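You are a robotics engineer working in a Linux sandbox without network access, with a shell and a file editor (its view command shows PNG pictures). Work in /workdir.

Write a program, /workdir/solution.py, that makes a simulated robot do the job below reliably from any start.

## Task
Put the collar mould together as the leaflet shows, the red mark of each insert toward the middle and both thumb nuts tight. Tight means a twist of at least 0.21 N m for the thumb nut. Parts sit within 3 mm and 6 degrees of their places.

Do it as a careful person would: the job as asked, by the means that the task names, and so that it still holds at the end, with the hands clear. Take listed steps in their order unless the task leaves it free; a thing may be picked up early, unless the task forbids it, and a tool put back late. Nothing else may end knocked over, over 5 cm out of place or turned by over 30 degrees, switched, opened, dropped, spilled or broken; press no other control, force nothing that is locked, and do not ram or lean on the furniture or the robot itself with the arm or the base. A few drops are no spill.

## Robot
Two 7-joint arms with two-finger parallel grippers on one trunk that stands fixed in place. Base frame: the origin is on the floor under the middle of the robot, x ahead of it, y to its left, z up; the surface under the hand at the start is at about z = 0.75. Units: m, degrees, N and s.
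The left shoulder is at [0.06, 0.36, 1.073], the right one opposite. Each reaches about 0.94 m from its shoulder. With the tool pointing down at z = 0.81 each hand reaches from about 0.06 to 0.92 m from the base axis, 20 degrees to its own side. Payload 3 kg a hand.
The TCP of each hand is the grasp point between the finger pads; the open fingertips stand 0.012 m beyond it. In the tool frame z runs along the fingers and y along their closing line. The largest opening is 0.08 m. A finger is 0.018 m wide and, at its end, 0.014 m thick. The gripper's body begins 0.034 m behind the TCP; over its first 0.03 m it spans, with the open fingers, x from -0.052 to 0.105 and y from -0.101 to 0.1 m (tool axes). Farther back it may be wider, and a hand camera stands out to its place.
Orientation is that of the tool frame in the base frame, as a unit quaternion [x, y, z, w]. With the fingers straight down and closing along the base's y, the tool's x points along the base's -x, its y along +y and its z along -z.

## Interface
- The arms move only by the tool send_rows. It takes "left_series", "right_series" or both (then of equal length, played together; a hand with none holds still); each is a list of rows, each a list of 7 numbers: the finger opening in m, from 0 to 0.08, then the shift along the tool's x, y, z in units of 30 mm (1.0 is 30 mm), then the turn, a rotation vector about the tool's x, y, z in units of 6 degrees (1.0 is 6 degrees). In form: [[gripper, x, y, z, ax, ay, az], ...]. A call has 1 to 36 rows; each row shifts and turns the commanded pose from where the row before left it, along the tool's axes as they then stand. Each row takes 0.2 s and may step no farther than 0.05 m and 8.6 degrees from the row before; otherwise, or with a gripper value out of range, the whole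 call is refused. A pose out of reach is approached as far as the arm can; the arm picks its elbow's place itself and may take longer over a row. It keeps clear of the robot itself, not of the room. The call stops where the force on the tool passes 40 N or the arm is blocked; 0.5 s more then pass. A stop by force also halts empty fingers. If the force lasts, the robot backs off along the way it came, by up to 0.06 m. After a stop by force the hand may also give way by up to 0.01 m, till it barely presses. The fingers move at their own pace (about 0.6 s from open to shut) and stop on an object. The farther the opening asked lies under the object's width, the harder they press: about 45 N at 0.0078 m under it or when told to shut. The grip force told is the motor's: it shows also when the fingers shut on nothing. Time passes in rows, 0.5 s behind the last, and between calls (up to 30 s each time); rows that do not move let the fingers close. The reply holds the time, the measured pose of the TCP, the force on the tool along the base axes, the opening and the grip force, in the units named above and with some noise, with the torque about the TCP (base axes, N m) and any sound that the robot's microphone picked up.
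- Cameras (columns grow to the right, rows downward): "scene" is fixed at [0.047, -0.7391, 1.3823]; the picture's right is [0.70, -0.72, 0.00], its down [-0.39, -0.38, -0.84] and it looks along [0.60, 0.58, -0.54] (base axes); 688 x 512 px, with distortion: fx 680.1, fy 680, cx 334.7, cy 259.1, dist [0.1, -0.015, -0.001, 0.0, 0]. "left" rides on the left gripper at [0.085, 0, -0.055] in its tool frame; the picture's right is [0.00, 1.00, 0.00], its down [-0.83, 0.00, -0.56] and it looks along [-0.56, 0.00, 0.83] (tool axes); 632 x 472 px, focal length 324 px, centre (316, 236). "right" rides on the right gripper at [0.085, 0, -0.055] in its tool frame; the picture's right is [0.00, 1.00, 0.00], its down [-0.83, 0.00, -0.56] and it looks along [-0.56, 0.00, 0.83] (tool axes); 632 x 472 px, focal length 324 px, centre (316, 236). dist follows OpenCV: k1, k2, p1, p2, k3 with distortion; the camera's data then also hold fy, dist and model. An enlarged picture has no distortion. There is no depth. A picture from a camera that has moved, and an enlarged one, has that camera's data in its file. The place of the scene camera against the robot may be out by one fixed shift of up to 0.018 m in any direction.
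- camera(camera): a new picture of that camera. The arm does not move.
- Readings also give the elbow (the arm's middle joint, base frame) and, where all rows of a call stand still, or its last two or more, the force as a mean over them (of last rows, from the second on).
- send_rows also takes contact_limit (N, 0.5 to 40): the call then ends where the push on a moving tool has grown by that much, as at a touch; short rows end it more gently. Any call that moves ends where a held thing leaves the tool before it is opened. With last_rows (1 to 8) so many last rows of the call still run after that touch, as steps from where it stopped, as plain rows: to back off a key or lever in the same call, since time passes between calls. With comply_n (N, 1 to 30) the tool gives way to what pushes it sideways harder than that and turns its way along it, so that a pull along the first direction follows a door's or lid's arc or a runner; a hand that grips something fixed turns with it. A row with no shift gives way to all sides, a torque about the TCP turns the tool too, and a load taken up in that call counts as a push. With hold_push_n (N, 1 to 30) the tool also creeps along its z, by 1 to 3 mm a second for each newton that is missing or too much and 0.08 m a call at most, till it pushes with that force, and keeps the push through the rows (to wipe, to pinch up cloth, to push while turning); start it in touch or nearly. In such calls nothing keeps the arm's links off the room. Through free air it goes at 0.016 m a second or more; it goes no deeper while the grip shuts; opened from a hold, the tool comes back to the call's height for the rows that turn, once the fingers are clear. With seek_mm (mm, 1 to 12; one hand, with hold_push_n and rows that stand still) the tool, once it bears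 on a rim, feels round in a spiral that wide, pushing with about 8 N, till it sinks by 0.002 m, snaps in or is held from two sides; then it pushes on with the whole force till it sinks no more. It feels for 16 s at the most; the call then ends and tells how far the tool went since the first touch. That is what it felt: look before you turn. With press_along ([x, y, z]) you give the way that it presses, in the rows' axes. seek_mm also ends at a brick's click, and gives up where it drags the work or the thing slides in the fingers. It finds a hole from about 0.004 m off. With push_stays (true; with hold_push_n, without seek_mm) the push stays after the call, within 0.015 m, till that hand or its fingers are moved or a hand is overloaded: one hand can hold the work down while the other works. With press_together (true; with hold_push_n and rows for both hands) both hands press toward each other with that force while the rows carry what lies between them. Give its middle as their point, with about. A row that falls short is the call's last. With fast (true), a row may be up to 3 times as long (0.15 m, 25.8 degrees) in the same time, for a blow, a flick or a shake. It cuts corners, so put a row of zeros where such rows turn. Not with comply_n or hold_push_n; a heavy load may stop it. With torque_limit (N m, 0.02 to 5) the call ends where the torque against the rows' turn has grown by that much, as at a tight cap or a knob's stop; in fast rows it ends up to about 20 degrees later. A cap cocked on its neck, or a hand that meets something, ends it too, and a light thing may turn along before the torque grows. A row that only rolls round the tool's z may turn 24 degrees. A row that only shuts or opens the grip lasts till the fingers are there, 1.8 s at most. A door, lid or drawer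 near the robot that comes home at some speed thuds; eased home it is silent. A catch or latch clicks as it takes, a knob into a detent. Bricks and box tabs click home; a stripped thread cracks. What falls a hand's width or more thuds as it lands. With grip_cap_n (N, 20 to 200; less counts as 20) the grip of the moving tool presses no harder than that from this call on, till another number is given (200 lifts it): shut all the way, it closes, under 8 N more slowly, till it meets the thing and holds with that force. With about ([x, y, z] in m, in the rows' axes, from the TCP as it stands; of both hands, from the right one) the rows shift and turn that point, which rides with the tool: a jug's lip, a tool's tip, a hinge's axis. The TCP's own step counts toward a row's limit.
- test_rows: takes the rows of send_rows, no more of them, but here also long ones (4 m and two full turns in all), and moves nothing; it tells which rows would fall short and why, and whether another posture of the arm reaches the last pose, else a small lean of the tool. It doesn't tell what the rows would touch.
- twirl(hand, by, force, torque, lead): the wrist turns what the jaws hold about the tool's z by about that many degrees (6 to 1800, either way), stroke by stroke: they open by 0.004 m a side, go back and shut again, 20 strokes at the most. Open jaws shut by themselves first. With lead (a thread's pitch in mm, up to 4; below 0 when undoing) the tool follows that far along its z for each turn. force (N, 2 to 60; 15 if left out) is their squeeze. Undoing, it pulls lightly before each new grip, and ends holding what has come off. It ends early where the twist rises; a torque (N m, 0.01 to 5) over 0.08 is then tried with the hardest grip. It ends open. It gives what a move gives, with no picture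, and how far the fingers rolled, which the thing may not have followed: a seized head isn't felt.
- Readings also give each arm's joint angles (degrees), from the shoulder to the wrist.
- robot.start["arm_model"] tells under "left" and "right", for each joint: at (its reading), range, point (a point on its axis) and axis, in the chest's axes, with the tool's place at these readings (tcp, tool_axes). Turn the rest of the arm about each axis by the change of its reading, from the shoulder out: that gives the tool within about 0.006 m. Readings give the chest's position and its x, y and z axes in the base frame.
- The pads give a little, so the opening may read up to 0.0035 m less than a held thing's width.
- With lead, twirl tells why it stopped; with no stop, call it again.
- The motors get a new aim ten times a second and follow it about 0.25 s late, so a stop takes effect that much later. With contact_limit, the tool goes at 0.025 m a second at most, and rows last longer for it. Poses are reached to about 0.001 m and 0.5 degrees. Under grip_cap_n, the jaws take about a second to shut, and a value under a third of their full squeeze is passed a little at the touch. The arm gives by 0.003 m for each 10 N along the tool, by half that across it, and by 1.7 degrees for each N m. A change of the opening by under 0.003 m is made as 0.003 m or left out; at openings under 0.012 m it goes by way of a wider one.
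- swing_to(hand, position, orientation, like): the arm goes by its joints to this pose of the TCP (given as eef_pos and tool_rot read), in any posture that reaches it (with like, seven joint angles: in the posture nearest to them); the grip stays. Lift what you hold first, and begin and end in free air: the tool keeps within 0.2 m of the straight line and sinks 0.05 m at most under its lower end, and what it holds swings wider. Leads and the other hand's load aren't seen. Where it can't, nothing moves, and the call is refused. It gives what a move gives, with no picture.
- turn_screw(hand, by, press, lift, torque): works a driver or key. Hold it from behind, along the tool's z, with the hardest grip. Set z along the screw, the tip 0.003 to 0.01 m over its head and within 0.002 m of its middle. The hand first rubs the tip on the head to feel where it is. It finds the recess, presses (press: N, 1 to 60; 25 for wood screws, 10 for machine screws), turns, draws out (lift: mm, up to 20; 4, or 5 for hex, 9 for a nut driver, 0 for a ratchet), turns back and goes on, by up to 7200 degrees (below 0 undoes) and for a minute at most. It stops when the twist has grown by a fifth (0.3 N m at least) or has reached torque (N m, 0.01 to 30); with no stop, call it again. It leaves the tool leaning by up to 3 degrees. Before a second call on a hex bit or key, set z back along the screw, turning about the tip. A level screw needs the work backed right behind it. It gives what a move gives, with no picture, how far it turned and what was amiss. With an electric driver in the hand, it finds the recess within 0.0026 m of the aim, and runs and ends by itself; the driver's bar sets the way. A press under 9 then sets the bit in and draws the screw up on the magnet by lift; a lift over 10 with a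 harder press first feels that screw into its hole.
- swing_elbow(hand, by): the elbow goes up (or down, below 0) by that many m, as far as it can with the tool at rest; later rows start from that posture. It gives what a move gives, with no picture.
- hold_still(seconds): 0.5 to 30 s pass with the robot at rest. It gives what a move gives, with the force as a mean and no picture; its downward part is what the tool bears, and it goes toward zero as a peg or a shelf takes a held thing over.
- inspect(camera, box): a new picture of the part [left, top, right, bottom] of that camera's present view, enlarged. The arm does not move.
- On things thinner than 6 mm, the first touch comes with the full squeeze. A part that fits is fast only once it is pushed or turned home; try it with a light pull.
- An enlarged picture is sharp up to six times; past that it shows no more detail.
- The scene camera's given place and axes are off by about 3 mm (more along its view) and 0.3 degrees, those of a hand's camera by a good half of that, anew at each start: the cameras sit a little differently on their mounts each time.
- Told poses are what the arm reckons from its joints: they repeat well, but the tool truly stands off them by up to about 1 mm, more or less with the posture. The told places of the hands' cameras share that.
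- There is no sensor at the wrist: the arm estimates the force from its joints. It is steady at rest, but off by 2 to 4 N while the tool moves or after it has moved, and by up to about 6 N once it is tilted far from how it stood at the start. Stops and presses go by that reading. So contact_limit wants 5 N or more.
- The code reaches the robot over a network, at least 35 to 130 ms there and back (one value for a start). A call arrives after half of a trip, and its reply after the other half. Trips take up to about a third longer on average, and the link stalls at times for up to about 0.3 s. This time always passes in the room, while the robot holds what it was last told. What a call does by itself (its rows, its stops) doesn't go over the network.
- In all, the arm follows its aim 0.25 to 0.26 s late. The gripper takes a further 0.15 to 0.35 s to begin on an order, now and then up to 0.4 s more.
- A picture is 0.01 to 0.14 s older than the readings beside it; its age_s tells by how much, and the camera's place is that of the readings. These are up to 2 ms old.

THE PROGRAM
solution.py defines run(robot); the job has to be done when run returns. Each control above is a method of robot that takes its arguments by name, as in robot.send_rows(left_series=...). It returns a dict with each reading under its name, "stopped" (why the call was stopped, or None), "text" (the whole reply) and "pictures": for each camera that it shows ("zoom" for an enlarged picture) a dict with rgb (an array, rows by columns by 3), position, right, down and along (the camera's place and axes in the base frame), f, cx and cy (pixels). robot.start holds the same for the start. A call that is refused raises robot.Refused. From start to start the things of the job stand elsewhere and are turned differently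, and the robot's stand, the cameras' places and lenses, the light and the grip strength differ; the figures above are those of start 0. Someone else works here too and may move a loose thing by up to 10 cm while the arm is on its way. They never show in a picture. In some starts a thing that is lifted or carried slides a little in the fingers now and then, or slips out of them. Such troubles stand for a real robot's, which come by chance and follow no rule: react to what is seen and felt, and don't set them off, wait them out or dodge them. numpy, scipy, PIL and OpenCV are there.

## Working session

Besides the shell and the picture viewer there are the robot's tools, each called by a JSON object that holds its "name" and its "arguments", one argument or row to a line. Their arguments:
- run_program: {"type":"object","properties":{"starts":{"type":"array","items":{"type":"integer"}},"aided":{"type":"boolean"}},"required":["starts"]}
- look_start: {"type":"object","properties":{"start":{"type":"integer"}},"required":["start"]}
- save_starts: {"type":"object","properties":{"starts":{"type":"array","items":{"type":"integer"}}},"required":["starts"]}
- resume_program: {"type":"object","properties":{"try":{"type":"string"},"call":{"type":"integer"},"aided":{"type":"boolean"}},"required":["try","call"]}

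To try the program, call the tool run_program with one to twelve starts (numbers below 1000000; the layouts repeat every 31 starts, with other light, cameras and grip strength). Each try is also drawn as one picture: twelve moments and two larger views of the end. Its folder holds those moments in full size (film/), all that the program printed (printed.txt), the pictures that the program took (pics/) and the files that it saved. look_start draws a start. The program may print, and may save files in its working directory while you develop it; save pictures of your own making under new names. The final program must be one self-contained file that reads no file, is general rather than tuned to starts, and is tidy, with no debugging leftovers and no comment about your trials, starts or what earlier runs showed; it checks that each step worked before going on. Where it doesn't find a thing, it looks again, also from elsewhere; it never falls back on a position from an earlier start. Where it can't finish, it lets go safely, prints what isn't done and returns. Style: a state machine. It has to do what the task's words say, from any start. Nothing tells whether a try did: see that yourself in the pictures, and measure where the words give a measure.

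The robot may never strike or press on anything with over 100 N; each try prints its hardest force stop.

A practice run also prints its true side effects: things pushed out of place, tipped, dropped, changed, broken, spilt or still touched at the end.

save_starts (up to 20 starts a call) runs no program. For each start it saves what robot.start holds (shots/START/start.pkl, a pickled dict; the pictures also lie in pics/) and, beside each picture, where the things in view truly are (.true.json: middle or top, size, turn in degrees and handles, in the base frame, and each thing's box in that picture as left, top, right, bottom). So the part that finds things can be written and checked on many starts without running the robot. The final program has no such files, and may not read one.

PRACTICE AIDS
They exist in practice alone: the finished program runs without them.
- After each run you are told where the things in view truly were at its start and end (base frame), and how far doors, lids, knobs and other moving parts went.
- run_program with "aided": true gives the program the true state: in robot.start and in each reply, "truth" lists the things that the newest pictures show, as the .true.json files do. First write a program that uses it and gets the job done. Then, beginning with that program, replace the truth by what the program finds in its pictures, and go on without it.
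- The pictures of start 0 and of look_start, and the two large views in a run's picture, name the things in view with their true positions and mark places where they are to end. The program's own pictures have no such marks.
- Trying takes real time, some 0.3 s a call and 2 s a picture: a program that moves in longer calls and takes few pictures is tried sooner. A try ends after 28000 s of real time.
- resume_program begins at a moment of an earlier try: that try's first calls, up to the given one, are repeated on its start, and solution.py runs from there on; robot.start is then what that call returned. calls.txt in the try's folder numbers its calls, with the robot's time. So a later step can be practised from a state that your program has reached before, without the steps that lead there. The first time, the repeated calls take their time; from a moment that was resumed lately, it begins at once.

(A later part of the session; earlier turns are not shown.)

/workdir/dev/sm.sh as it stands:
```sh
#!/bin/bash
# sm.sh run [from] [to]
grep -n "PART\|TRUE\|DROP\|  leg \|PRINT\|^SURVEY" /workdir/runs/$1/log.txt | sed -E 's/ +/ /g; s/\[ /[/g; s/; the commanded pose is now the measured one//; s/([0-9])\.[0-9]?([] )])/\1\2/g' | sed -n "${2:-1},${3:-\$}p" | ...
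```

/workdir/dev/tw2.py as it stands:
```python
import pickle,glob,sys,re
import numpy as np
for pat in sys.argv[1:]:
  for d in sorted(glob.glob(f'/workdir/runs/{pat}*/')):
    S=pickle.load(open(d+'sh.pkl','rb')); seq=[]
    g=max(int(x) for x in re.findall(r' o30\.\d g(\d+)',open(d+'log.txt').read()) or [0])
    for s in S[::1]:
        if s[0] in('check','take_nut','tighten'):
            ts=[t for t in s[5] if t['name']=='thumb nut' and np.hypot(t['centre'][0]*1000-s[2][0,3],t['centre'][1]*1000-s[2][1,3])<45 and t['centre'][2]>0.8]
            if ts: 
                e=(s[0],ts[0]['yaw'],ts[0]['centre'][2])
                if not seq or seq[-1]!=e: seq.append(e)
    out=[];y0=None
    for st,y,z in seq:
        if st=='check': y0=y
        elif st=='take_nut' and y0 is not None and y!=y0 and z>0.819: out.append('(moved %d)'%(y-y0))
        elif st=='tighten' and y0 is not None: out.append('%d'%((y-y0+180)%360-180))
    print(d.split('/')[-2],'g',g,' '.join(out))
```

```bash
cd /workdir && wc -l src/*.py && dev/sm.sh 044_start135 | tail -60 && python dev/tw2.py 044
```

```text
    73 src/a_head.py
   111 src/b_shape.py
   204 src/c_models.py
   215 src/d_view.py
   349 src/e_search.py
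    88 src/f_room.py
   387 src/g_plan.py
   158 src/h_hand.py
   561 src/j_job.py
  2146 total
231: leg guide pin right cost 3 grasp (837 -142 36 y60 t20) goal (716 90 16 y16 t0) seat
264:PRINT the guide pin is in its place
268: leg cover plate left cost 0 grasp (677 410 15 y-93 t0) goal (737 18 42 y106 t0) seat
304:PRINT the cover plate is in its place
306: leg sprue bush left cost 0 grasp (645 7 26 y0 t0) goal (737 18 42 y-28 t0) seat
319:PRINT carry: the left hand did not get through: stopped in row 3 (left hand): the held thing left the tool
324:SURVEY t=270 call 239
347: leg sprue bush left cost 0 grasp (630 26 26 y-105 t0) goal (737 18 42 y1 t0) seat
354:PRINT the sprue bush is not where it was
362: PART case 0 sprue bush tilt 64 bearing 130 at [634 20 10] in base [31 98 10] truth off [-0 0 0] tilt 64
365: leg mould base left cost 0 grasp (709 112 46 y-73 t0) goal (771 13 0 y91 t0) table
380:SURVEY t=345 call 292
394:PRINT survey: the left hand fell short
396:SURVEY t=373 call 309
409:PRINT survey: the left hand fell short
411:SURVEY t=401 call 325
424:PRINT survey: the left hand fell short
426:SURVEY t=428 call 341
439:PRINT survey: the left hand fell short
441:SURVEY t=454 call 357
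454:PRINT survey: the left hand fell short
456:SURVEY t=478 call 373
469:PRINT survey: the left hand fell short
471:SURVEY t=507 call 389
484:PRINT survey: the left hand fell short
486:SURVEY t=536 call 405
499:PRINT survey: the left hand fell short
501:SURVEY t=561 call 421
514:PRINT survey: the left hand fell short
516:SURVEY t=587 call 437
529:PRINT survey: the left hand fell short
531:SURVEY t=612 call 453
544:PRINT survey: the left hand fell short
546:SURVEY t=638 call 469
559:PRINT survey: the left hand fell short
561:SURVEY t=663 call 485
574:PRINT survey: the left hand fell short
576:SURVEY t=688 call 501
589:PRINT survey: the left hand fell short
591:SURVEY t=713 call 517
604:PRINT survey: the left hand fell short
606:SURVEY t=739 call 533
619:PRINT survey: the left hand fell short
621:SURVEY t=767 call 549
634:PRINT survey: the left hand fell short
636:SURVEY t=794 call 565
649:PRINT survey: the left hand fell short
651:SURVEY t=821 call 581
664:PRINT survey: the left hand fell short
666:SURVEY t=846 call 597
679:PRINT survey: the left hand fell short
681:SURVEY t=872 call 613
694:PRINT survey: the left hand fell short
696:SURVEY t=899 call 629
709:PRINT survey: the left hand fell short
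711:SURVEY t=928 call 645
724:PRINT survey: the left hand fell short
726:SURVEY t=957 call 661
739:PRINT survey: the left hand fell short
744:PRINT not done: placing a sprue bush, placing a thumb nut, placing a thumb nut, tightening a thumb nut, tightening a thumb nut
044_start124 g 38 -31 -26
044_start126 g 41 -29 -19
044_start127 g 26 -24 -28
044_start128 g 25 -26 -25
044_start129 g 22 -32 -25
044_start131 g 23 -30 -19
044_start133 g 23 -31 -29
044_start135 g 0 
044_start136 g 21 -28 -26
044_start137 g 43 -33 -24
044_start138 g 22 -28 -23
044_start139 g 28 -32 -24
```

```bash
cd /workdir && cat src/j_job.py
```

```text
# ---------------------------------------------------------------- the job

STROKE = 260.0          # of the wrist, when it turns a nut
THREAD = 1.3            # pitch of the studs
NUT_DOWN = 54.0         # height of a nut's foot on the cover plate
NUT_OPENING = 37.5      # of the fingers, when they turn back around a nut
TWIST = 0.26            # N m that a nut has to bear without turning
FIRM_TWIST = 0.6        # N m with which it is tightened, unless the fingers slip before

# For each round of the survey: the shift ahead, the y of the left and of the right hand, and their yaw.
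ROUNDS = ((0, 160, -160, 0), (0, 290, -340, 0), (30, 40, -430, 0), (-60, 310, -40, 0), (0, 200, -200, 60))


class Job:
    """The state machine. Each state is a method that returns the next one.

    survey -> hunt -> choose -> approach -> grasp -> carry -> aim -> lower -> release -> check -> choose
    choose -> approach -> grasp -> drag -> survey, if the base has to come within reach
    choose -> take_nut -> run_down -> tighten -> choose, for a nut that stands on its stud
    Any trouble leads to recover and from there to a new survey; the last state is finish.
    """

    def __init__(self, robot):
        self.robot = robot
        self.hands = {side: Hand(robot, side) for side in SHOULDERS}
        self.seats = leaflet_steps()
        self.things = []            # all that stands on the table
        self.phantoms = []          # parts that a closer look or the fingers did not bear out
        self.shunned = []           # tool poses that did not work
        self.leads = []             # places at which a missing part may lie
        self.lost_at = np.zeros(3)
        self.room = self.pull = None
        self.base_settled = self.outdated = self.mishap = False
        self.hand = self.leg = self.hold = self.target = None
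        self.setbacks = self.searches = self.remedies = self.turns = self.tries = 0

    def run(self):
        state = self.survey
        while state:
            try:
                state = state()
            except Exception as trouble:
                print(f"{state.__name__}: {trouble}")
                self.setbacks += 1
                state = self.recover if self.setbacks <= 24 else self.finish

    # what is known

    @property
    def base(self):
        return of_kind(self.things, BASE)[0]

    def open_seats(self):
        return [seat for seat in self.seats if not seat.filled]

    def loose_nut(self):
        return next((seat for seat in of_kind(self.seats, NUT) if seat.filled and not seat.tight), None)

    def wanted(self, kind):
        return 1 if kind in (BASE, BLOCK, LEAFLET) else len(of_kind(self.open_seats(), kind))

    def missing(self):
        return [kind for kind in KINDS if len(of_kind(self.things, kind)) < self.wanted(kind)]

    def others(self, thing):
        return [other for other in self.things if other is not thing]

    def planner(self):
        return Planner(self.things, self.room, self.shunned)

    def mould_shape(self, without=None):
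        shape = Shape().add(BASE.shape, np.eye(4))
        for seat in self.seats:
            if seat.filled and seat is not without:
                shape.add(seat.kind.shape, seat.offset)
        return shape

    def holding(self):
        return self.hold is not None and self.hand.opening > max(self.leg.width * 0.7, self.leg.width - 12)

    # moves that several states share

    def park(self, hand):
        rest = resting_tool(hand.side)
        if np.linalg.norm(hand.pose[:3, 3] - rest[:3, 3]) > 20:
            hand.travel(rest, Relief(self.things))

    def take_turn(self, side):
        """Makes this hand the working one and takes the other out of its way."""
        for hand in self.hands.values():
            if hand.side != side:
                self.hand = hand
                self.park(hand)
        self.hand = self.hands[side]

    def hover(self, point, again=False):
        """Brings a hand camera above a point or, if again, to another side of it. Tells whether one gets there."""
        stands = list(itertools.product(range(0, 360, 30), (0, 15, -15, 30)))
        tools = np.array([tool_at(point + UP * 85 - (10 + 1.5 * pitch) * heading(yaw), yaw, pitch) for yaw, pitch in stands])
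        yaws, pitches = np.transpose(stands)
        turns = np.abs(wrap(yaws - yaw_of(self.hand.pose))) - 75 if again else wrap(yaws - 50 * self.searches) / 3
        relief = Relief(self.things)
        costs = {side: self.planner().standing(side, tools, np.abs(turns) / 25 + np.abs(pitches) / 16, 60, relief)
                 + (3 if again else 0.5) * (hand is not self.hand) for side, hand in self.hands.items()}
        options = sorted((cost, side, index) for side in costs for index, cost in enumerate(costs[side]) if np.isfinite(cost))
        for _, side, index in options[:5]:
            self.take_turn(side)
            self.hand.grip = 60.0
            if self.hand.reaches(self.hand.route(self.hand.pose, tools[index], relief)):
                self.hand.travel(tools[index], relief)
                return True
        return False

    def reconsider(self, thing):
        """Forgets how a part lies, and returns the state that looks for it at that place."""
        self.things.remove(thing)
        self.leads, self.lost_at, self.outdated = [(thing.kind, thing.middle, None)], thing.middle, True
        return self.hunt

    def let_go(self):
        """Sets down what the working hand still holds, opens it and lifts it clear."""
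        hand = self.hand
        if self.holding() and self.leg.thing.kind is not BASE:
            hand.send(hand.rows([at(z=8 - hand.pose[2, 3]) @ hand.pose], 5), contact_limit=8)
        self.hold = None
        if hand and hand.grip == 0:
            hand.set_grip(min(hand.opening + 14, 80))
            hand.lift(45)

    # looks that several states share

    def overview(self, hand, tool, views):
        """Adds a picture from high above to this hand's views. The first ones also tell how its camera sits."""
        hand.grip = 80.0
        hand.travel(tool, Relief(self.things))
        views.append(hand.look())
        if self.room is None:
            start = Hand(self.robot, hand.side)
            hand.mount = find_mount([View(self.robot.start["pictures"][hand.side], start.pose, start.opening), *views])
            for view in views if hand.mount is not None else ():
                view.remount(hand.mount)

    def sight_mould(self, view, hiding=()):
        """Notes where the base is and returns its pose as this hand sees it."""
        base = self.base
        pose, share = locate([view], base, [*of_kind(self.things, BLOCK), *hiding])
        if share < BASE.doubt + 0.1:
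            raise Trouble("the mould base is not where it was")
        base.pose = at(*pose[:2, 3], 0, yaw_of(pose))
        return pose

    def sight_part(self, thing):
        """Notes how a loose part lies and returns its pose as this hand sees it; None if it lies otherwise."""
        kind = thing.kind
        views = self.hand.look_closely(thing.middle + UP * kind.top / 5, 45 if thing.toppled else min(kind.width + 16, 60))
        pose, share = locate(views, thing, self.others(thing))
        if share < (0.36 if thing.sure else 0.66):
            return None
        if kind is INSERT and not thing.toppled:
            pose, plain = toward_mark(views, pose)
            if plain < 0.1:
                self.shunned.append((self.hand.side, self.leg.grasp))
                raise Trouble("the red mark of the insert cannot be made out")
        thing.pose = settled(kind, pose)
        return pose

    def examine(self, seat):
        """Notes whether a seat is filled, or a part stands askew on it. Returns that part's pose; None if there is none."""
        kind, seat.filled = seat.kind, False
        self.base.shape = self.mould_shape()
        expected = Thing(kind, self.base.pose @ seat.offset, kind.shape)
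        views = self.hand.look_closely(expected.place + UP * kind.top, min(kind.width, 44) / 2 + 18)
        mould = self.sight_mould(views[0], [expected])
        lowest = at(*seat.offset[:2, 3], NUT_DOWN) if kind is NUT else seat.offset
        shape = among(kind.shape, mould @ lowest, [Thing(BASE, mould, self.base.shape)])
        raised = shifted_best(views[-1:], shape, [mould @ lowest], np.arange(0, 14, 0.5)[:, None] * UP)
        fits = [fit(views, shape, pose, (1, 1, 3, 2, 2, 3 if kind.period else 0), 3) for pose in (mould @ seat.offset, raised)]
        pose, share = fits[int(fits[1][1] > fits[0][1] + 0.04)]
        if share < 0.52:
            return None
        pose = toward_mark(views, pose)[0] if kind is INSERT else pose
        miss = inverse(mould @ lowest) @ pose
        if span(miss[:3, 3], UP) > 2.5 or miss[2, 3] > (12 if kind is NUT else 2.5) or max(tilt_of(miss), abs(yaw_of(miss))) > 5:
            self.things.append(Thing(kind, self.base.pose @ lowest @ miss, kind.shape))
            return pose
        seat.filled, seat.offset = True, at(z=max(0, miss[2, 3]) * (kind is NUT)) @ lowest
        self.base.shape = self.mould_shape()
        return pose

    # states that look for things

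    def survey(self):
        """Looks at the whole table, from more and more places until all that is needed is found."""
        views, earlier = {side: [] for side in self.hands}, self.things
        x = 500 if self.room is None else min(self.room[0, 0] + 100, 680)
        if self.hand:
            self.park(self.hand)
        for number, (ahead, *sideways, yaw) in enumerate(ROUNDS):
            for (side, hand), y in zip(self.hands.items(), sideways):
                pitch = -8 if earlier or number else -20
                self.overview(hand, tool_at([max(x + ahead, 430), y, 325], -yaw * np.sign(y), pitch), views[side])
            search = Search(sum(views.values(), []))
            for kind in KINDS if number else KINDS[:1]:
                shape = self.mould_shape() if kind is BASE else kind.shape
                poses = [thing.pose for thing in of_kind(earlier, kind) if not thing.toppled]
                if kind is CORE_PIN and not unmoved(BLOCK, earlier, search.things):
                    poses += free_holes(search.things)
                search.find(kind, self.wanted(kind), shape, poses, self.phantoms)
                if kind is BASE and search.things:
                    search.keep_to_table()
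            if not of_kind(search.things, BASE):
                x = 500 + 70 * number
                continue
            x = min(search.things[0].place[0] - 40, 720)
            if number:
                unseen = [kind for kind in (BLOCK, LEAFLET) if not of_kind(search.things, kind)]
                self.things = search.things + [thing for thing in earlier if thing.kind in unseen]
                if not self.missing() or (earlier and number > 1 and not self.searches):
                    break
        if not of_kind(search.things, BASE):
            print("the mould base is not to be found")
            return self.finish
        if self.room is None:
            points = np.vstack([apply(thing.pose, rim_of(thing.kind)) for thing in self.things if thing.kind is not LEAFLET])
            self.room = np.array([points.min(0), points.max(0)])[:, :2]
        due = [seat for seat in self.open_seats() if seat.kind is self.open_seats()[0].kind]
        self.leads = [(seat.kind, apply(self.base.pose @ seat.offset, seat.kind.middle), seat)
                      for seat in due if self.mishap or seat.kind in self.missing()]
        for kind in (kind for kind in self.missing() if kind.hold):
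            self.leads += self.leads_for(kind, search, earlier)[:None if of_kind(due, kind) else 4]
        self.pull, self.base_settled, self.outdated, self.mishap = None, self.remedies > 0, False, False
        return self.hunt

    def leads_for(self, kind, search, earlier):
        """Where to look for a missing part, the likeliest first: where it lay, shows or fell, and around the mould."""
        fall = np.array([*self.lost_at[:2], Relief(self.things).height(self.lost_at, 0).clip(0, 42) + 6])
        found = leads(search, self.things, kind) + [(0.25, fall)] * bool(self.lost_at.any())
        found += [(1, thing.middle) for thing in of_kind(earlier, kind) if thing.toppled]
        found += [(0.25, apply(pose, kind.middle)) for pose in free_holes(self.things) if kind is CORE_PIN]
        found += [(0.15, apply(self.base.pose, (x, y, 25 if y else 40))) for x in range(-110, 111, 55) for y in (-55, 0, 55)]
        points = []
        for _, point in sorted(found, key=lambda lead: -lead[0] - 0.25 * np.exp(-span(lead[1], fall) / 100)):
            points += [point] * all(span(point, other) > 10 for other in points)
        return [(kind, point, None) for point in points]

    def hunt(self):
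        """Looks closely, from two sides, at the next of the likely places for a missing part."""
        self.leads = [(kind, point, seat) for kind, point, seat in self.leads if seat or kind in self.missing()]
        if not self.leads:
            return self.survey if self.outdated else self.choose
        kind, point, seat = self.leads.pop(0)
        if not self.hover(point):
            return self.hunt
        if seat:
            self.examine(seat)
            return self.hunt
        views = self.hand.look_closely(point, 55)
        views += (self.hand.look_closely(point, 55) if self.hover(point, again=True) else views)[::-1]
        pose = locate_part(views, kind, point, self.things)
        if pose is not None:
            thing = Thing(kind, settled(kind, pose), kind.shape, sure=True)
            if sum(span(thing.middle, phantom.middle) < 8 for phantom in of_kind(self.phantoms, kind)) < 2:
                self.things.append(thing)
                self.outdated = False
        return self.hunt

    def choose(self):
        """Settles on the next carry, in the leaflet's order."""
        self.turns += 1
        seats, planner = self.open_seats(), self.planner()
        if self.turns > 120:
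            return self.finish
        if self.loose_nut():
            return self.take_nut
        if not seats:
            return self.finish
        if not self.base_settled and all(seat.kind is INSERT for seat in self.seats if seat.filled):
            self.pull, self.base_settled = planner.best_pull(seats), True
        legs = planner.toward_pull(self.pull, seats) if self.pull else []
        if not legs:
            self.pull, legs = None, planner.toward_seat(seats[0])
        if not legs and self.remedies < 8:
            self.pull, legs = planner.making_room(seats)
            self.remedies += bool(legs)
        if not legs:
            print(f"no {seats[0].kind.name} is found where a hand can take it")
            self.searches, self.phantoms, self.shunned = self.searches + 1, [], []
            return self.survey if self.searches <= 4 else self.finish
        leg = self.leg = legs[0]
        leg.thing.pose, self.tries = leg.start, 0
        self.take_turn(leg.side)
        way, relief = [self.hand.pose], Relief(self.things)
        for end in leg.grasp, leg.goal @ inverse(leg.start) @ leg.grasp:
            way += self.hand.route(way[-1], at(z=50) @ end, relief) + [end]
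            if not self.hand.reaches(way[1:]):
                self.shunned.append((leg.side, end))
                return self.choose
        return self.approach

    # states that move a part

    def approach(self):
        """Brings the open hand above the thing and looks where exactly it is."""
        hand, leg, thing = self.hand, self.leg, self.leg.thing
        hand.grip = opening_for(thing.kind, leg.width)
        hand.travel(at(z=45 + 60 * max(0, -leg.grasp[2, 0])) @ leg.grasp, Relief(self.things))
        before = thing.middle
        pose = self.sight_mould(hand.look()) if thing.kind is BASE else self.sight_part(thing)
        if pose is None:
            print(f"the {thing.kind.name} is not where it was")
            self.phantoms.append(thing)
            return self.reconsider(thing)
        change = thing.pose @ inverse(leg.start)
        if np.linalg.norm(thing.middle - before) > 8 or np.linalg.norm(turn_vector(change[:3, :3])) > 10:
            return self.choose
        leg.grasp = at(z=apply(pose, thing.kind.middle)[2] - thing.middle[2]) @ change @ leg.grasp
        self.hold = None
        return self.grasp if leg.width else self.shove

    def shove(self):
        """Draws a part that the fingers cannot get around into the open, under their shut tips."""
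        hand, leg = self.hand, self.leg
        hand.grip = 0.0
        hand.move(at(z=20) @ leg.grasp, step=10)
        if hand.send(hand.rows([at(z=-8) @ leg.grasp], 5), contact_limit=8):
            end = leg.goal @ inverse(leg.start) @ hand.pose
            hand.send([hand.row()] * 4 + hand.rows([end], 3), hold_push_n=16, press_along=list(-hand.pose[2, :3]))
        hand.lift(45)
        self.lost_at = leg.goal[:3, 3]
        return self.survey

    def grasp(self):
        """Goes down around the thing and shuts the fingers."""
        hand, leg, thing = self.hand, self.leg, self.leg.thing
        kind, tool = thing.kind, leg.grasp
        above = min(kind.width + 8, 40) if thing.toppled else max(kind.top + 18 - kind.hold, 14)
        hand.move(at(z=hand.pose[2, 3] - tool[2, 3]) @ tool, at(z=above) @ tool, step=20)
        hand.send(hand.rows([tool], 5), contact_limit=9)
        if np.linalg.norm(hand.pose[:3, 3] - tool[:3, 3]) > 3.5:
            self.shunned.append((hand.side, tool))
            raise Trouble(f"the fingers do not get around the {kind.name}")
        hand.set_grip(0.0)
        self.hold = inverse(tool) @ thing.pose
        if not self.holding() or hand.opening > leg.width + (8 if kind is INSERT or thing.toppled else 2.5):
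            self.hold = None
            self.phantoms += [thing] * (kind is not BASE)
            self.shunned.append((hand.side, tool))
            raise Trouble(f"the fingers did not take the {kind.name}")
        return self.drag if kind is BASE else self.carry

    def drag(self):
        """Pulls the base over the table."""
        hand = self.hand
        way = [pose @ inverse(self.pull.way[0]) @ hand.pose for pose in self.pull.way[1:]]
        if not hand.send(hand.rows(way, 8, 2.5)):
            hand.ease(way[-1])
        return self.release

    def carry(self):
        """Takes the part to a point above its goal from which the camera sees that goal."""
        leg, kind = self.leg, self.leg.thing.kind
        tool = leg.goal @ inverse(self.hold)
        if kind is PLATE and leg.seat:
            tool = at(*-65 * tool[:3, 1] * np.sign(tool[:3, 1] @ (tool[:3, 3] - SHOULDERS[leg.side]))) @ tool
        load = apply(self.hold, np.vstack([rim_of(kind), rim_of(kind) / 3]))
        self.hand.travel(at(z=100 * max(0, -tool[2, 0])) @ tool, Relief(self.others(leg.thing)), load)
        self.target = leg.goal
        return self.aim if tilt_of(leg.goal) < 25 else self.lower

    def aim(self):
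        """Measures how the part sits in the fingers and where its place is."""
        hand, leg, kind, seat = self.hand, self.leg, self.leg.thing.kind, self.leg.seat
        held = hand.pose @ self.hold
        low, top = seat.entry if seat else held[2, 3], apply(held, UP * kind.top)
        views = hand.look_closely((top + [*leg.goal[:2, 3], low]) / 2, 0.4 * (top[2] - low) + min(kind.width, 44) / 2 + 8)
        if not self.holding():
            raise Trouble(f"the {kind.name} has slipped from the fingers")
        hold = locate_held(views, kind, self.hold)
        if hold is not None:
            self.hold = hold
        if not seat:
            return self.lower
        if hold is None:
            raise Trouble(f"the {kind.name} cannot be made out in the fingers")
        held, before = Thing(kind, hand.pose @ hold, kind.shape), self.base.pose
        inside = inverse(before) @ leg.goal
        mould = self.sight_mould(views[0], [held])
        if kind is PLATE and span(mould[:3, 3], before[:3, 3]) < 2.5:
            mould = at(*(mould + before)[:3, 3] / 2, yaw_of(mould + before))
        if seat.host:
            pose = mould @ seat.host.offset
            shape = among(seat.host.kind.shape, pose, [held, Thing(BASE, mould, self.mould_shape(seat.host))])
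            mould = fit(views, shape, pose, (1, 1, 0.2, 0, 0, 0.3), 1.5)[0] @ inverse(seat.host.offset)
        leg.goal = self.base.pose @ inside
        self.target = at(*(mould @ inside)[:3, 3], yaw_of(mould @ inside))
        return self.lower

    def lower(self):
        """Lets the part down until it rests, feeling for the hole if it stops above it."""
        hand, leg, kind = self.hand, self.leg, self.leg.thing.kind
        aside = 1.2 * heading(137 * self.tries) * (self.tries > 1)
        tool = at(*aside) @ self.target @ inverse(self.hold)
        rim = leg.seat.entry if leg.seat else Relief(self.others(leg.thing)).height(leg.goal[:3, 3], 0)
        entry = max(0, rim - leg.goal[2, 3])

        def height():
            return hand.pose[2, 3] - tool[2, 3]

        if span(hand.pose[:3, 3], tool[:3, 3]) > 15:
            hand.move(at(z=max(0, entry + 15 - height())) @ hand.pose, at(z=entry + 15) @ tool, step=20)
        hand.move(at(z=entry + 10) @ tool, step=15)
        hand.move(at(z=entry + 4) @ tool, step=12)
        entered = True
        if kind is PLATE and leg.seat:
            hand.send(hand.rows([at(z=entry - 6) @ tool], 3), contact_limit=7)
            hold = locate_held([hand.look()], kind, self.hold)
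            entered = height() < entry - 3 and hold is not None and tilt_of(inverse(hold) @ self.hold) < 1.5
        if entered:
            hand.send(hand.rows([at(z=-4) @ tool], 4), contact_limit=8)
        for attempt in range(4 if entered and entry > 2 else 0):
            before, feeling = height(), {"seek_mm": 1.5 if kind is PLATE else 3} if attempt else {}
            if before < 2.2 or not self.holding():
                break
            hand.send([hand.row()] * 7, hold_push_n=10, press_along=list(-hand.pose[2, :3]), **feeling)
            if feeling and height() > before - 1:
                break
        if not self.holding():
            raise Trouble(f"the {kind.name} has slipped from the fingers")
        if height() < (2.2 if entry > 2 else 8):
            return self.release
        self.tries += 1
        if self.tries > (7 if leg.seat else 2):
            raise Trouble(f"the {kind.name} does not go down")
        hand.lift(entry + 20 - height(), 8)
        return self.carry

    def release(self):
        """Opens the fingers and lifts them clear."""
        hand, leg = self.hand, self.leg
        hand.set_grip(opening_for(leg.thing.kind, leg.width))
        self.hold, self.lost_at, leg.thing.pose = None, leg.goal[:3, 3], leg.goal
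        hand.lift(45 + 60 * max(0, -hand.pose[2, 0]))
        if leg.seat:
            return self.check
        if leg.back or leg.thing.kind is BASE:
            return self.survey
        return self.reconsider(leg.thing) if tilt_of(leg.start) > 25 else self.choose

    def check(self):
        """Looks whether the part sits in its place."""
        seat = self.leg.seat
        self.things.remove(self.leg.thing)
        if self.examine(seat) is None:
            raise Trouble(f"the {seat.kind.name} does not show in its place")
        print(f"the {seat.kind.name} is", "in its place" if seat.filled else "askew")
        self.phantoms, self.searches, self.remedies = [], 0, 0
        return self.choose

    # states that screw a nut down

    def stroke(self, angle, step, **options):
        """Takes a new grip on the nut and turns it on. Returns how far the wrist turned, and whether the twist stopped it."""
        hand, yaw = self.hand, self.hand.wound(self.target)
        if abs(hand.wound(hand.pose) - yaw) > 1.5:
            hand.grip = NUT_OPENING
            rows = [hand.row()] + hand.roll(hand.wound(hand.pose) - yaw)
            hand.grip = 0.0
            hand.send(rows + [hand.row()])
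        if abs(hand.opening - NUT.width) > 3:
            raise Trouble("the fingers do not hold the nut")
        sink = np.clip(hand.pose[2, 3] - self.target[2, 3], 0, THREAD * angle / 360)
        stopped = hand.send([hand.row((0, 0, sink))] + hand.roll(angle, step), **options)
        if stopped and "torque" not in stopped:
            raise Trouble(f"the nut cannot be turned: {stopped}")
        return yaw - hand.wound(hand.pose), bool(stopped)

    def take_nut(self):
        """Takes hold of the nut that stands on its stud, with the wrist wound back for a full stroke."""
        seat = self.loose_nut()
        place = self.lost_at = (self.base.pose @ seat.offset)[:3, 3]
        costs = {side: min(strain(side, tool_at(place, wrist_middle(side, place))), span(place, SHOULDERS[side]))
                 + 0.3 * (side != self.hand.side) for side in self.hands}
        self.take_turn(min(costs, key=costs.get))
        hand, yaw = self.hand, wrist_middle(self.hand.side, place) + STROKE / 2
        hand.grip = NUT_OPENING + 5
        hand.travel(tool_at(place + UP * (NUT.hold + 40), yaw), Relief(self.things))
        pose = self.examine(seat)
        if not seat.filled:
            raise Trouble("the nut is not on its stud")
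        tool = tool_at(pose[:3, 3] + UP * NUT.hold, yaw)
        hand.move(at(z=16) @ tool, step=15)
        hand.move(tool, step=5, contact_limit=9)
        hand.set_grip(0.0)
        self.target = at(z=NUT_DOWN - 1 - seat.offset[2, 3]) @ tool
        return self.run_down

    def run_down(self):
        """Spins the nut down its stud, stroke by stroke, until it meets the plate."""
        left = (self.loose_nut().offset[2, 3] - NUT_DOWN) / THREAD * 360 + 450
        left -= self.stroke(STROKE, BRISK, torque_limit=0.35, hold_push_n=4)[0]
        for _ in range(14):
            angle, stopped = self.stroke(STROKE, BRISK, torque_limit=0.35)
            left -= angle
            if left < (700 if stopped else 0) or angle < 60:
                break
        return self.tighten

    def tighten(self):
        """Turns the nut slowly until it has twice withstood the twist, then firmly, and looks whether it is down."""
        hand, seat, borne = self.hand, self.loose_nut(), 0
        for _ in range(14):
            angle, stopped = self.stroke(100, 6, torque_limit=TWIST)
            borne += stopped and angle < 35
            if borne == 2:
                break
        self.stroke(STROKE, BRISK, torque_limit=0.45)       # slipping fingers drive the nut better in a brisk stroke
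        self.stroke(90, 5, torque_limit=FIRM_TWIST)
        hand.set_grip(NUT_OPENING + 5)
        hand.lift(45)
        seat.offset = at(*seat.offset[:2, 3], NUT_DOWN)
        self.examine(seat)
        if not seat.filled or seat.offset[2, 3] > NUT_DOWN + 2 or borne < 2:
            raise Trouble("the nut is not tight")
        seat.tight = True
        print("the thumb nut is tight")
        return self.choose

    # states for when things go wrong, and the last one

    def recover(self):
        """Puts back what the hand holds, or else frees it, so that the table can be looked at anew."""
        leg, self.mishap = self.leg, True
        if self.hold is not None:
            self.hand.pause(1)
            self.lost_at = self.hand.pose[:3, 3]
            if not self.holding() and leg.thing.kind is not BASE:
                self.things = self.others(leg.thing)
        if self.holding() and leg.thing.kind is not BASE and not leg.back:
            self.shunned.append((leg.side, leg.goal @ inverse(self.hold)))
            self.leg, self.tries = replace(leg, goal=leg.thing.pose, seat=None, back=True), 0
            return self.carry
        self.let_go()
        return self.survey

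    def finish(self):
        """Takes the hands out of the way and tells what is not done."""
        for step in (self.let_go, *(partial(self.park, hand) for hand in self.hands.values())):
            try:
                step()
            except (Trouble, self.robot.Refused) as trouble:
                print(f"finish: {trouble}")
        left = [f"placing a {seat.kind.name}" for seat in self.open_seats()]
        left += ["tightening a thumb nut" for seat in of_kind(self.seats, NUT) if not seat.tight]
        print("not done: " + ", ".join(left) if left else "the mould is together and both nuts are tight")
        return None


def run(robot):
    Job(robot).run()
```

```bash
cd /workdir && cat src/h_hand.py src/a_head.py
```

```text
# ---------------------------------------------------------------- the hands

BRISK = 23.9            # the most that the wrist rolls in one row
NO_LOAD = np.zeros((0, 3))


class Trouble(Exception):
    """A step did not go as it should."""


class Hand:
    def __init__(self, robot, side):
        self.robot, self.side = robot, side
        self.mount = None
        self.grip = 80.0
        self.read(robot.start)
        self.usual_joints = self.joints

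    def read(self, reply):
        position, quaternion = reply[f"{self.side}_eef_pos"], reply[f"{self.side}_tool_rot"]
        self.pose = frame(np.array(position) * 1000 - TABLE_ORIGIN, Rotation.from_quat(quaternion).as_matrix())
        self.opening = reply[f"{self.side}_opening"] * 1000
        self.elbow = np.array(reply[f"{self.side}_elbow"]) * 1000 - TABLE_ORIGIN
        self.joints = list(reply[f"{self.side}_joint angles"])
        return reply["stopped"]

    def wound(self, pose):
        """A tool pose's yaw, counted within the range of the wrist."""
        middle = wrist_middle(self.side, pose[:3, 3])
        return middle + wrap(yaw_of(pose) - middle)

    def between(self, start, end, step=45.0, angle=8.3):
        """Tool poses on the straight way from one pose to another."""
        yaws = np.array([self.wound(start), self.wound(end)])
        lean = turn(-UP * yaws[0]) @ start[:3, :3]
        change = turn_vector(lean.T @ turn(-UP * yaws[1]) @ end[:3, :3])
        shift = end[:3, 3] - start[:3, 3]
        count = int(max(np.linalg.norm(shift) / step, (np.ptp(yaws) + np.linalg.norm(change)) / angle)) + 1
        return [frame(start[:3, 3] + share * shift,
                      turn(UP * (yaws[0] + share * (yaws[1] - yaws[0]))) @ lean @ turn(share * change))
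                for share in np.arange(1, count + 1) / count]

    def row(self, shift=(0, 0, 0), rotation=(0, 0, 0)):
        return [float(value) for value in (self.grip / 1000, *np.divide(shift, 30), *np.divide(rotation, 6))]

    def rows(self, poses, step=45.0, angle=8.3, start=None):
        rows, last = [], self.pose if start is None else start
        for pose in poses:
            for point in self.between(last, pose, step, angle):
                change, last = inverse(last) @ point, point
                rows.append(self.row(change[:3, 3], turn_vector(change[:3, :3])))
        return rows

    def send(self, rows, **options):
        """Plays rows and tells why they were stopped, if they were."""
        for first in range(0, len(rows), 36):
            stopped = self.read(self.robot.send_rows(**{f"{self.side}_series": rows[first:first + 36]}, **options))
            if stopped:
                return stopped
        return None

    def move(self, *poses, step=45.0, angle=8.3, **options):
        """Goes through these poses, which are expected to be free."""
        stopped = self.send(self.rows(poses, step, angle), **options)
        miss = inverse(self.pose) @ poses[-1]
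        if stopped:
            raise Trouble(f"the {self.side} hand did not get through: {stopped}")
        if np.linalg.norm(miss[:3, 3]) > 6 or np.linalg.norm(turn_vector(miss[:3, :3])) > 4:
            raise Trouble(f"the {self.side} hand fell short")

    def lift(self, height, step=12.0):
        if self.send(self.rows([at(z=height) @ self.pose], step)):
            raise Trouble(f"the {self.side} hand does not come free")

    def ease(self, commanded):
        """Takes the commanded pose back to where the hand is, if a load has kept the two a little apart."""
        if span(self.pose[:3, 3], commanded[:3, 3]) < 10:
            self.send(self.rows([self.pose], start=commanded))

    def reaches(self, poses, step=300.0, angle=60.0):
        reply = self.robot.test_rows(**{f"{self.side}_series": self.rows(poses, step, angle)[:36]})
        return f"{self.side} hand would fall short" not in reply

        self.grip = opening
        return self.send([self.row()])

    def roll(self, angle, step=BRISK):
        """Rows that turn the tool about its own axis; above 0 they tighten a thread."""
        count = int(abs(angle) / step) + 1
        return [self.row(rotation=(0, 0, angle / count))] * count

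    def raise_elbow(self):
        """Brings the elbow back above the arm when it has swung to the side."""
        out = unit((self.pose[:3, 3] - SHOULDERS[self.side])[:2])
        x, y, _ = self.elbow - SHOULDERS[self.side]
        if not -110 < (out[0] * y - out[1] * x) * np.sign(SHOULDERS[self.side][1]) < 45:
            self.read(self.robot.swing_elbow(hand=self.side, by=0.2))

    def unwind(self):
        """Rises and swings the arm into its usual posture, out of one in which the wrist would turn over."""
        self.send(self.rows([at(z=max(0, 250 - self.pose[2, 3])) @ self.pose], 25))
        rest = at(-80) @ resting_tool(self.side)
        self.read(self.robot.swing_to(hand=self.side, position=list((rest[:3, 3] + TABLE_ORIGIN) / 1000),
                                      orientation=list(Rotation.from_matrix(rest[:3, :3]).as_quat()),
                                      like=self.usual_joints))

    def route(self, start, goal, relief, load=NO_LOAD):
        """The corners of the lowest way over the things on the table to a pose above the goal."""
        options = []
        for limit in max(start[0, 3], goal[0, 3]) - np.array([0, 50, 100, 150, 220, 300]):
            corners = [start, *(at(x=min(0, limit - pose[0, 3])) @ pose for pose in (start, goal)), goal]
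            legs = [self.between(a, b, 15, 6) for a, b in zip(corners, corners[1:])]
            way = np.array([start] + sum(legs, []))
            needed = way[:, 2, 3] + relief.headroom(way, self.opening if len(load) else self.grip, load)
            corners = [at(z=max(0, needed.max() - pose[2, 3])) @ pose for pose in corners]
            way[:, 2, 3] = np.maximum(way[:, 2, 3], needed.max())
            cost = 3 * needed.max() + 15 * len(way) + 2000 * np.isinf(strain(self.side, way)).mean()
            corners += [at(z=max(0, needed[-1] - goal[2, 3])) @ goal]
            options.append((cost, corners))
        return min(options, key=lambda option: option[0])[1]

    def travel(self, goal, relief, load=NO_LOAD):
        """Rises, crosses the table and comes down to the goal, or to where it is still clear above it."""
        wrist_roll, wrist_bend = self.joints[4:6]
        if wrist_bend < 25 and abs(wrist_roll) > 20 and not self.reaches(self.route(self.pose, goal, relief, load), 43, 8):
            self.unwind()
        raised, *corners, end = self.route(self.pose, goal, relief, load)
        if raised[2, 3] > self.pose[2, 3] + 2:
            self.move(raised, step=25)
        kept = [pose for pose, after in zip(corners, corners[1:]) if min(span(pose[:3, 3], after[:3, 3]),
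                                                                         span(pose[:3, 3], raised[:3, 3])) > 1]
        stations = [self.pose, *kept, corners[-1]]
        way = sum((self.between(a, b, 43, 8) for a, b in zip(stations, stations[1:])), [])
        for stretch in np.array_split(way, len(way) // 8 + 1):
            self.raise_elbow()
            self.move(*stretch)
        if end[2, 3] < corners[-1][2, 3] - 2:
            self.move(end, step=25)
        self.raise_elbow()

    def pause(self, seconds):
        self.read(self.robot.hold_still(seconds=seconds))

    def look(self):
        self.pause(0.5)
        reply = self.robot.camera(camera=self.side)
        return View(reply["pictures"][self.side], self.pose, self.opening, self.mount)

    def look_closely(self, point, radius):
        """A whole picture and an enlarged one of the surroundings of a point."""
        view = self.look()
        half = np.clip(radius / view.pixel_size(point), 40, 200) * view.size / view.size[1]
        middle = np.clip(view.project(point), half, view.size - half)
        reply = self.robot.inspect(camera=self.side, box=[int(value) for value in (*middle - half, *middle + half)])
        return [view, View(reply["pictures"]["zoom"], self.pose, self.opening, view.mount)]
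"""Puts the collar mould together with two arms, guided by the hand cameras.

Lengths are in millimetres and angles in degrees. The world frame is the robot's base
frame with z = 0 on the table. A pose is a 4 x 4 matrix.
"""
import itertools
from dataclasses import dataclass, replace
from functools import cached_property, lru_cache, partial

import cv2
import numpy as np
from scipy.spatial import ConvexHull
from scipy.spatial.distance import cdist
from scipy.spatial.transform import Rotation

TABLE_ORIGIN = np.array([0.0, 0.0, 750.0])
UP = np.array([0.0, 0.0, 1.0])


# ---------------------------------------------------------------- poses

def turn(vector):
    """Rotation matrix of a rotation vector given in degrees."""
    return Rotation.from_rotvec(np.radians(vector)).as_matrix()


def turn_vector(matrix):
    return np.degrees(Rotation.from_matrix(matrix).as_rotvec())


def frame(position, rotation=np.eye(3)):
    result = np.eye(4)
    result[:3, :3], result[:3, 3] = rotation, position
    return result


def at(x=0.0, y=0.0, z=0.0, yaw=0.0):
    c, s = np.cos(np.radians(yaw)), np.sin(np.radians(yaw))
    return np.array([[c, -s, 0, x], [s, c, 0, y], [0, 0, 1, z], [0, 0, 0, 1.0]])


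def apply(pose, points):
    return np.asarray(points, float) @ pose[:3, :3].T + pose[:3, 3]


def inverse(pose):
    return frame(-pose[:3, :3].T @ pose[:3, 3], pose[:3, :3].T)


def yaw_of(pose):
    return np.degrees(np.arctan2(-pose[0, 1], pose[1, 1]))


def tilt_of(pose):
    return np.degrees(np.arccos(np.clip(pose[2, 2], -1, 1)))


def wrap(angle, period=360.0):
    return (angle + period / 2) % period - period / 2


def heading(angle):
    return np.array([np.cos(np.radians(angle)), np.sin(np.radians(angle)), 0.0])


def span(a, b):
    """Distance along the table between two points."""
    return float(np.hypot(a[0] - b[0], a[1] - b[1]))


def unit(vectors):
    return vectors / (np.linalg.norm(vectors, axis=-1, keepdims=True) + 1e-9)
```

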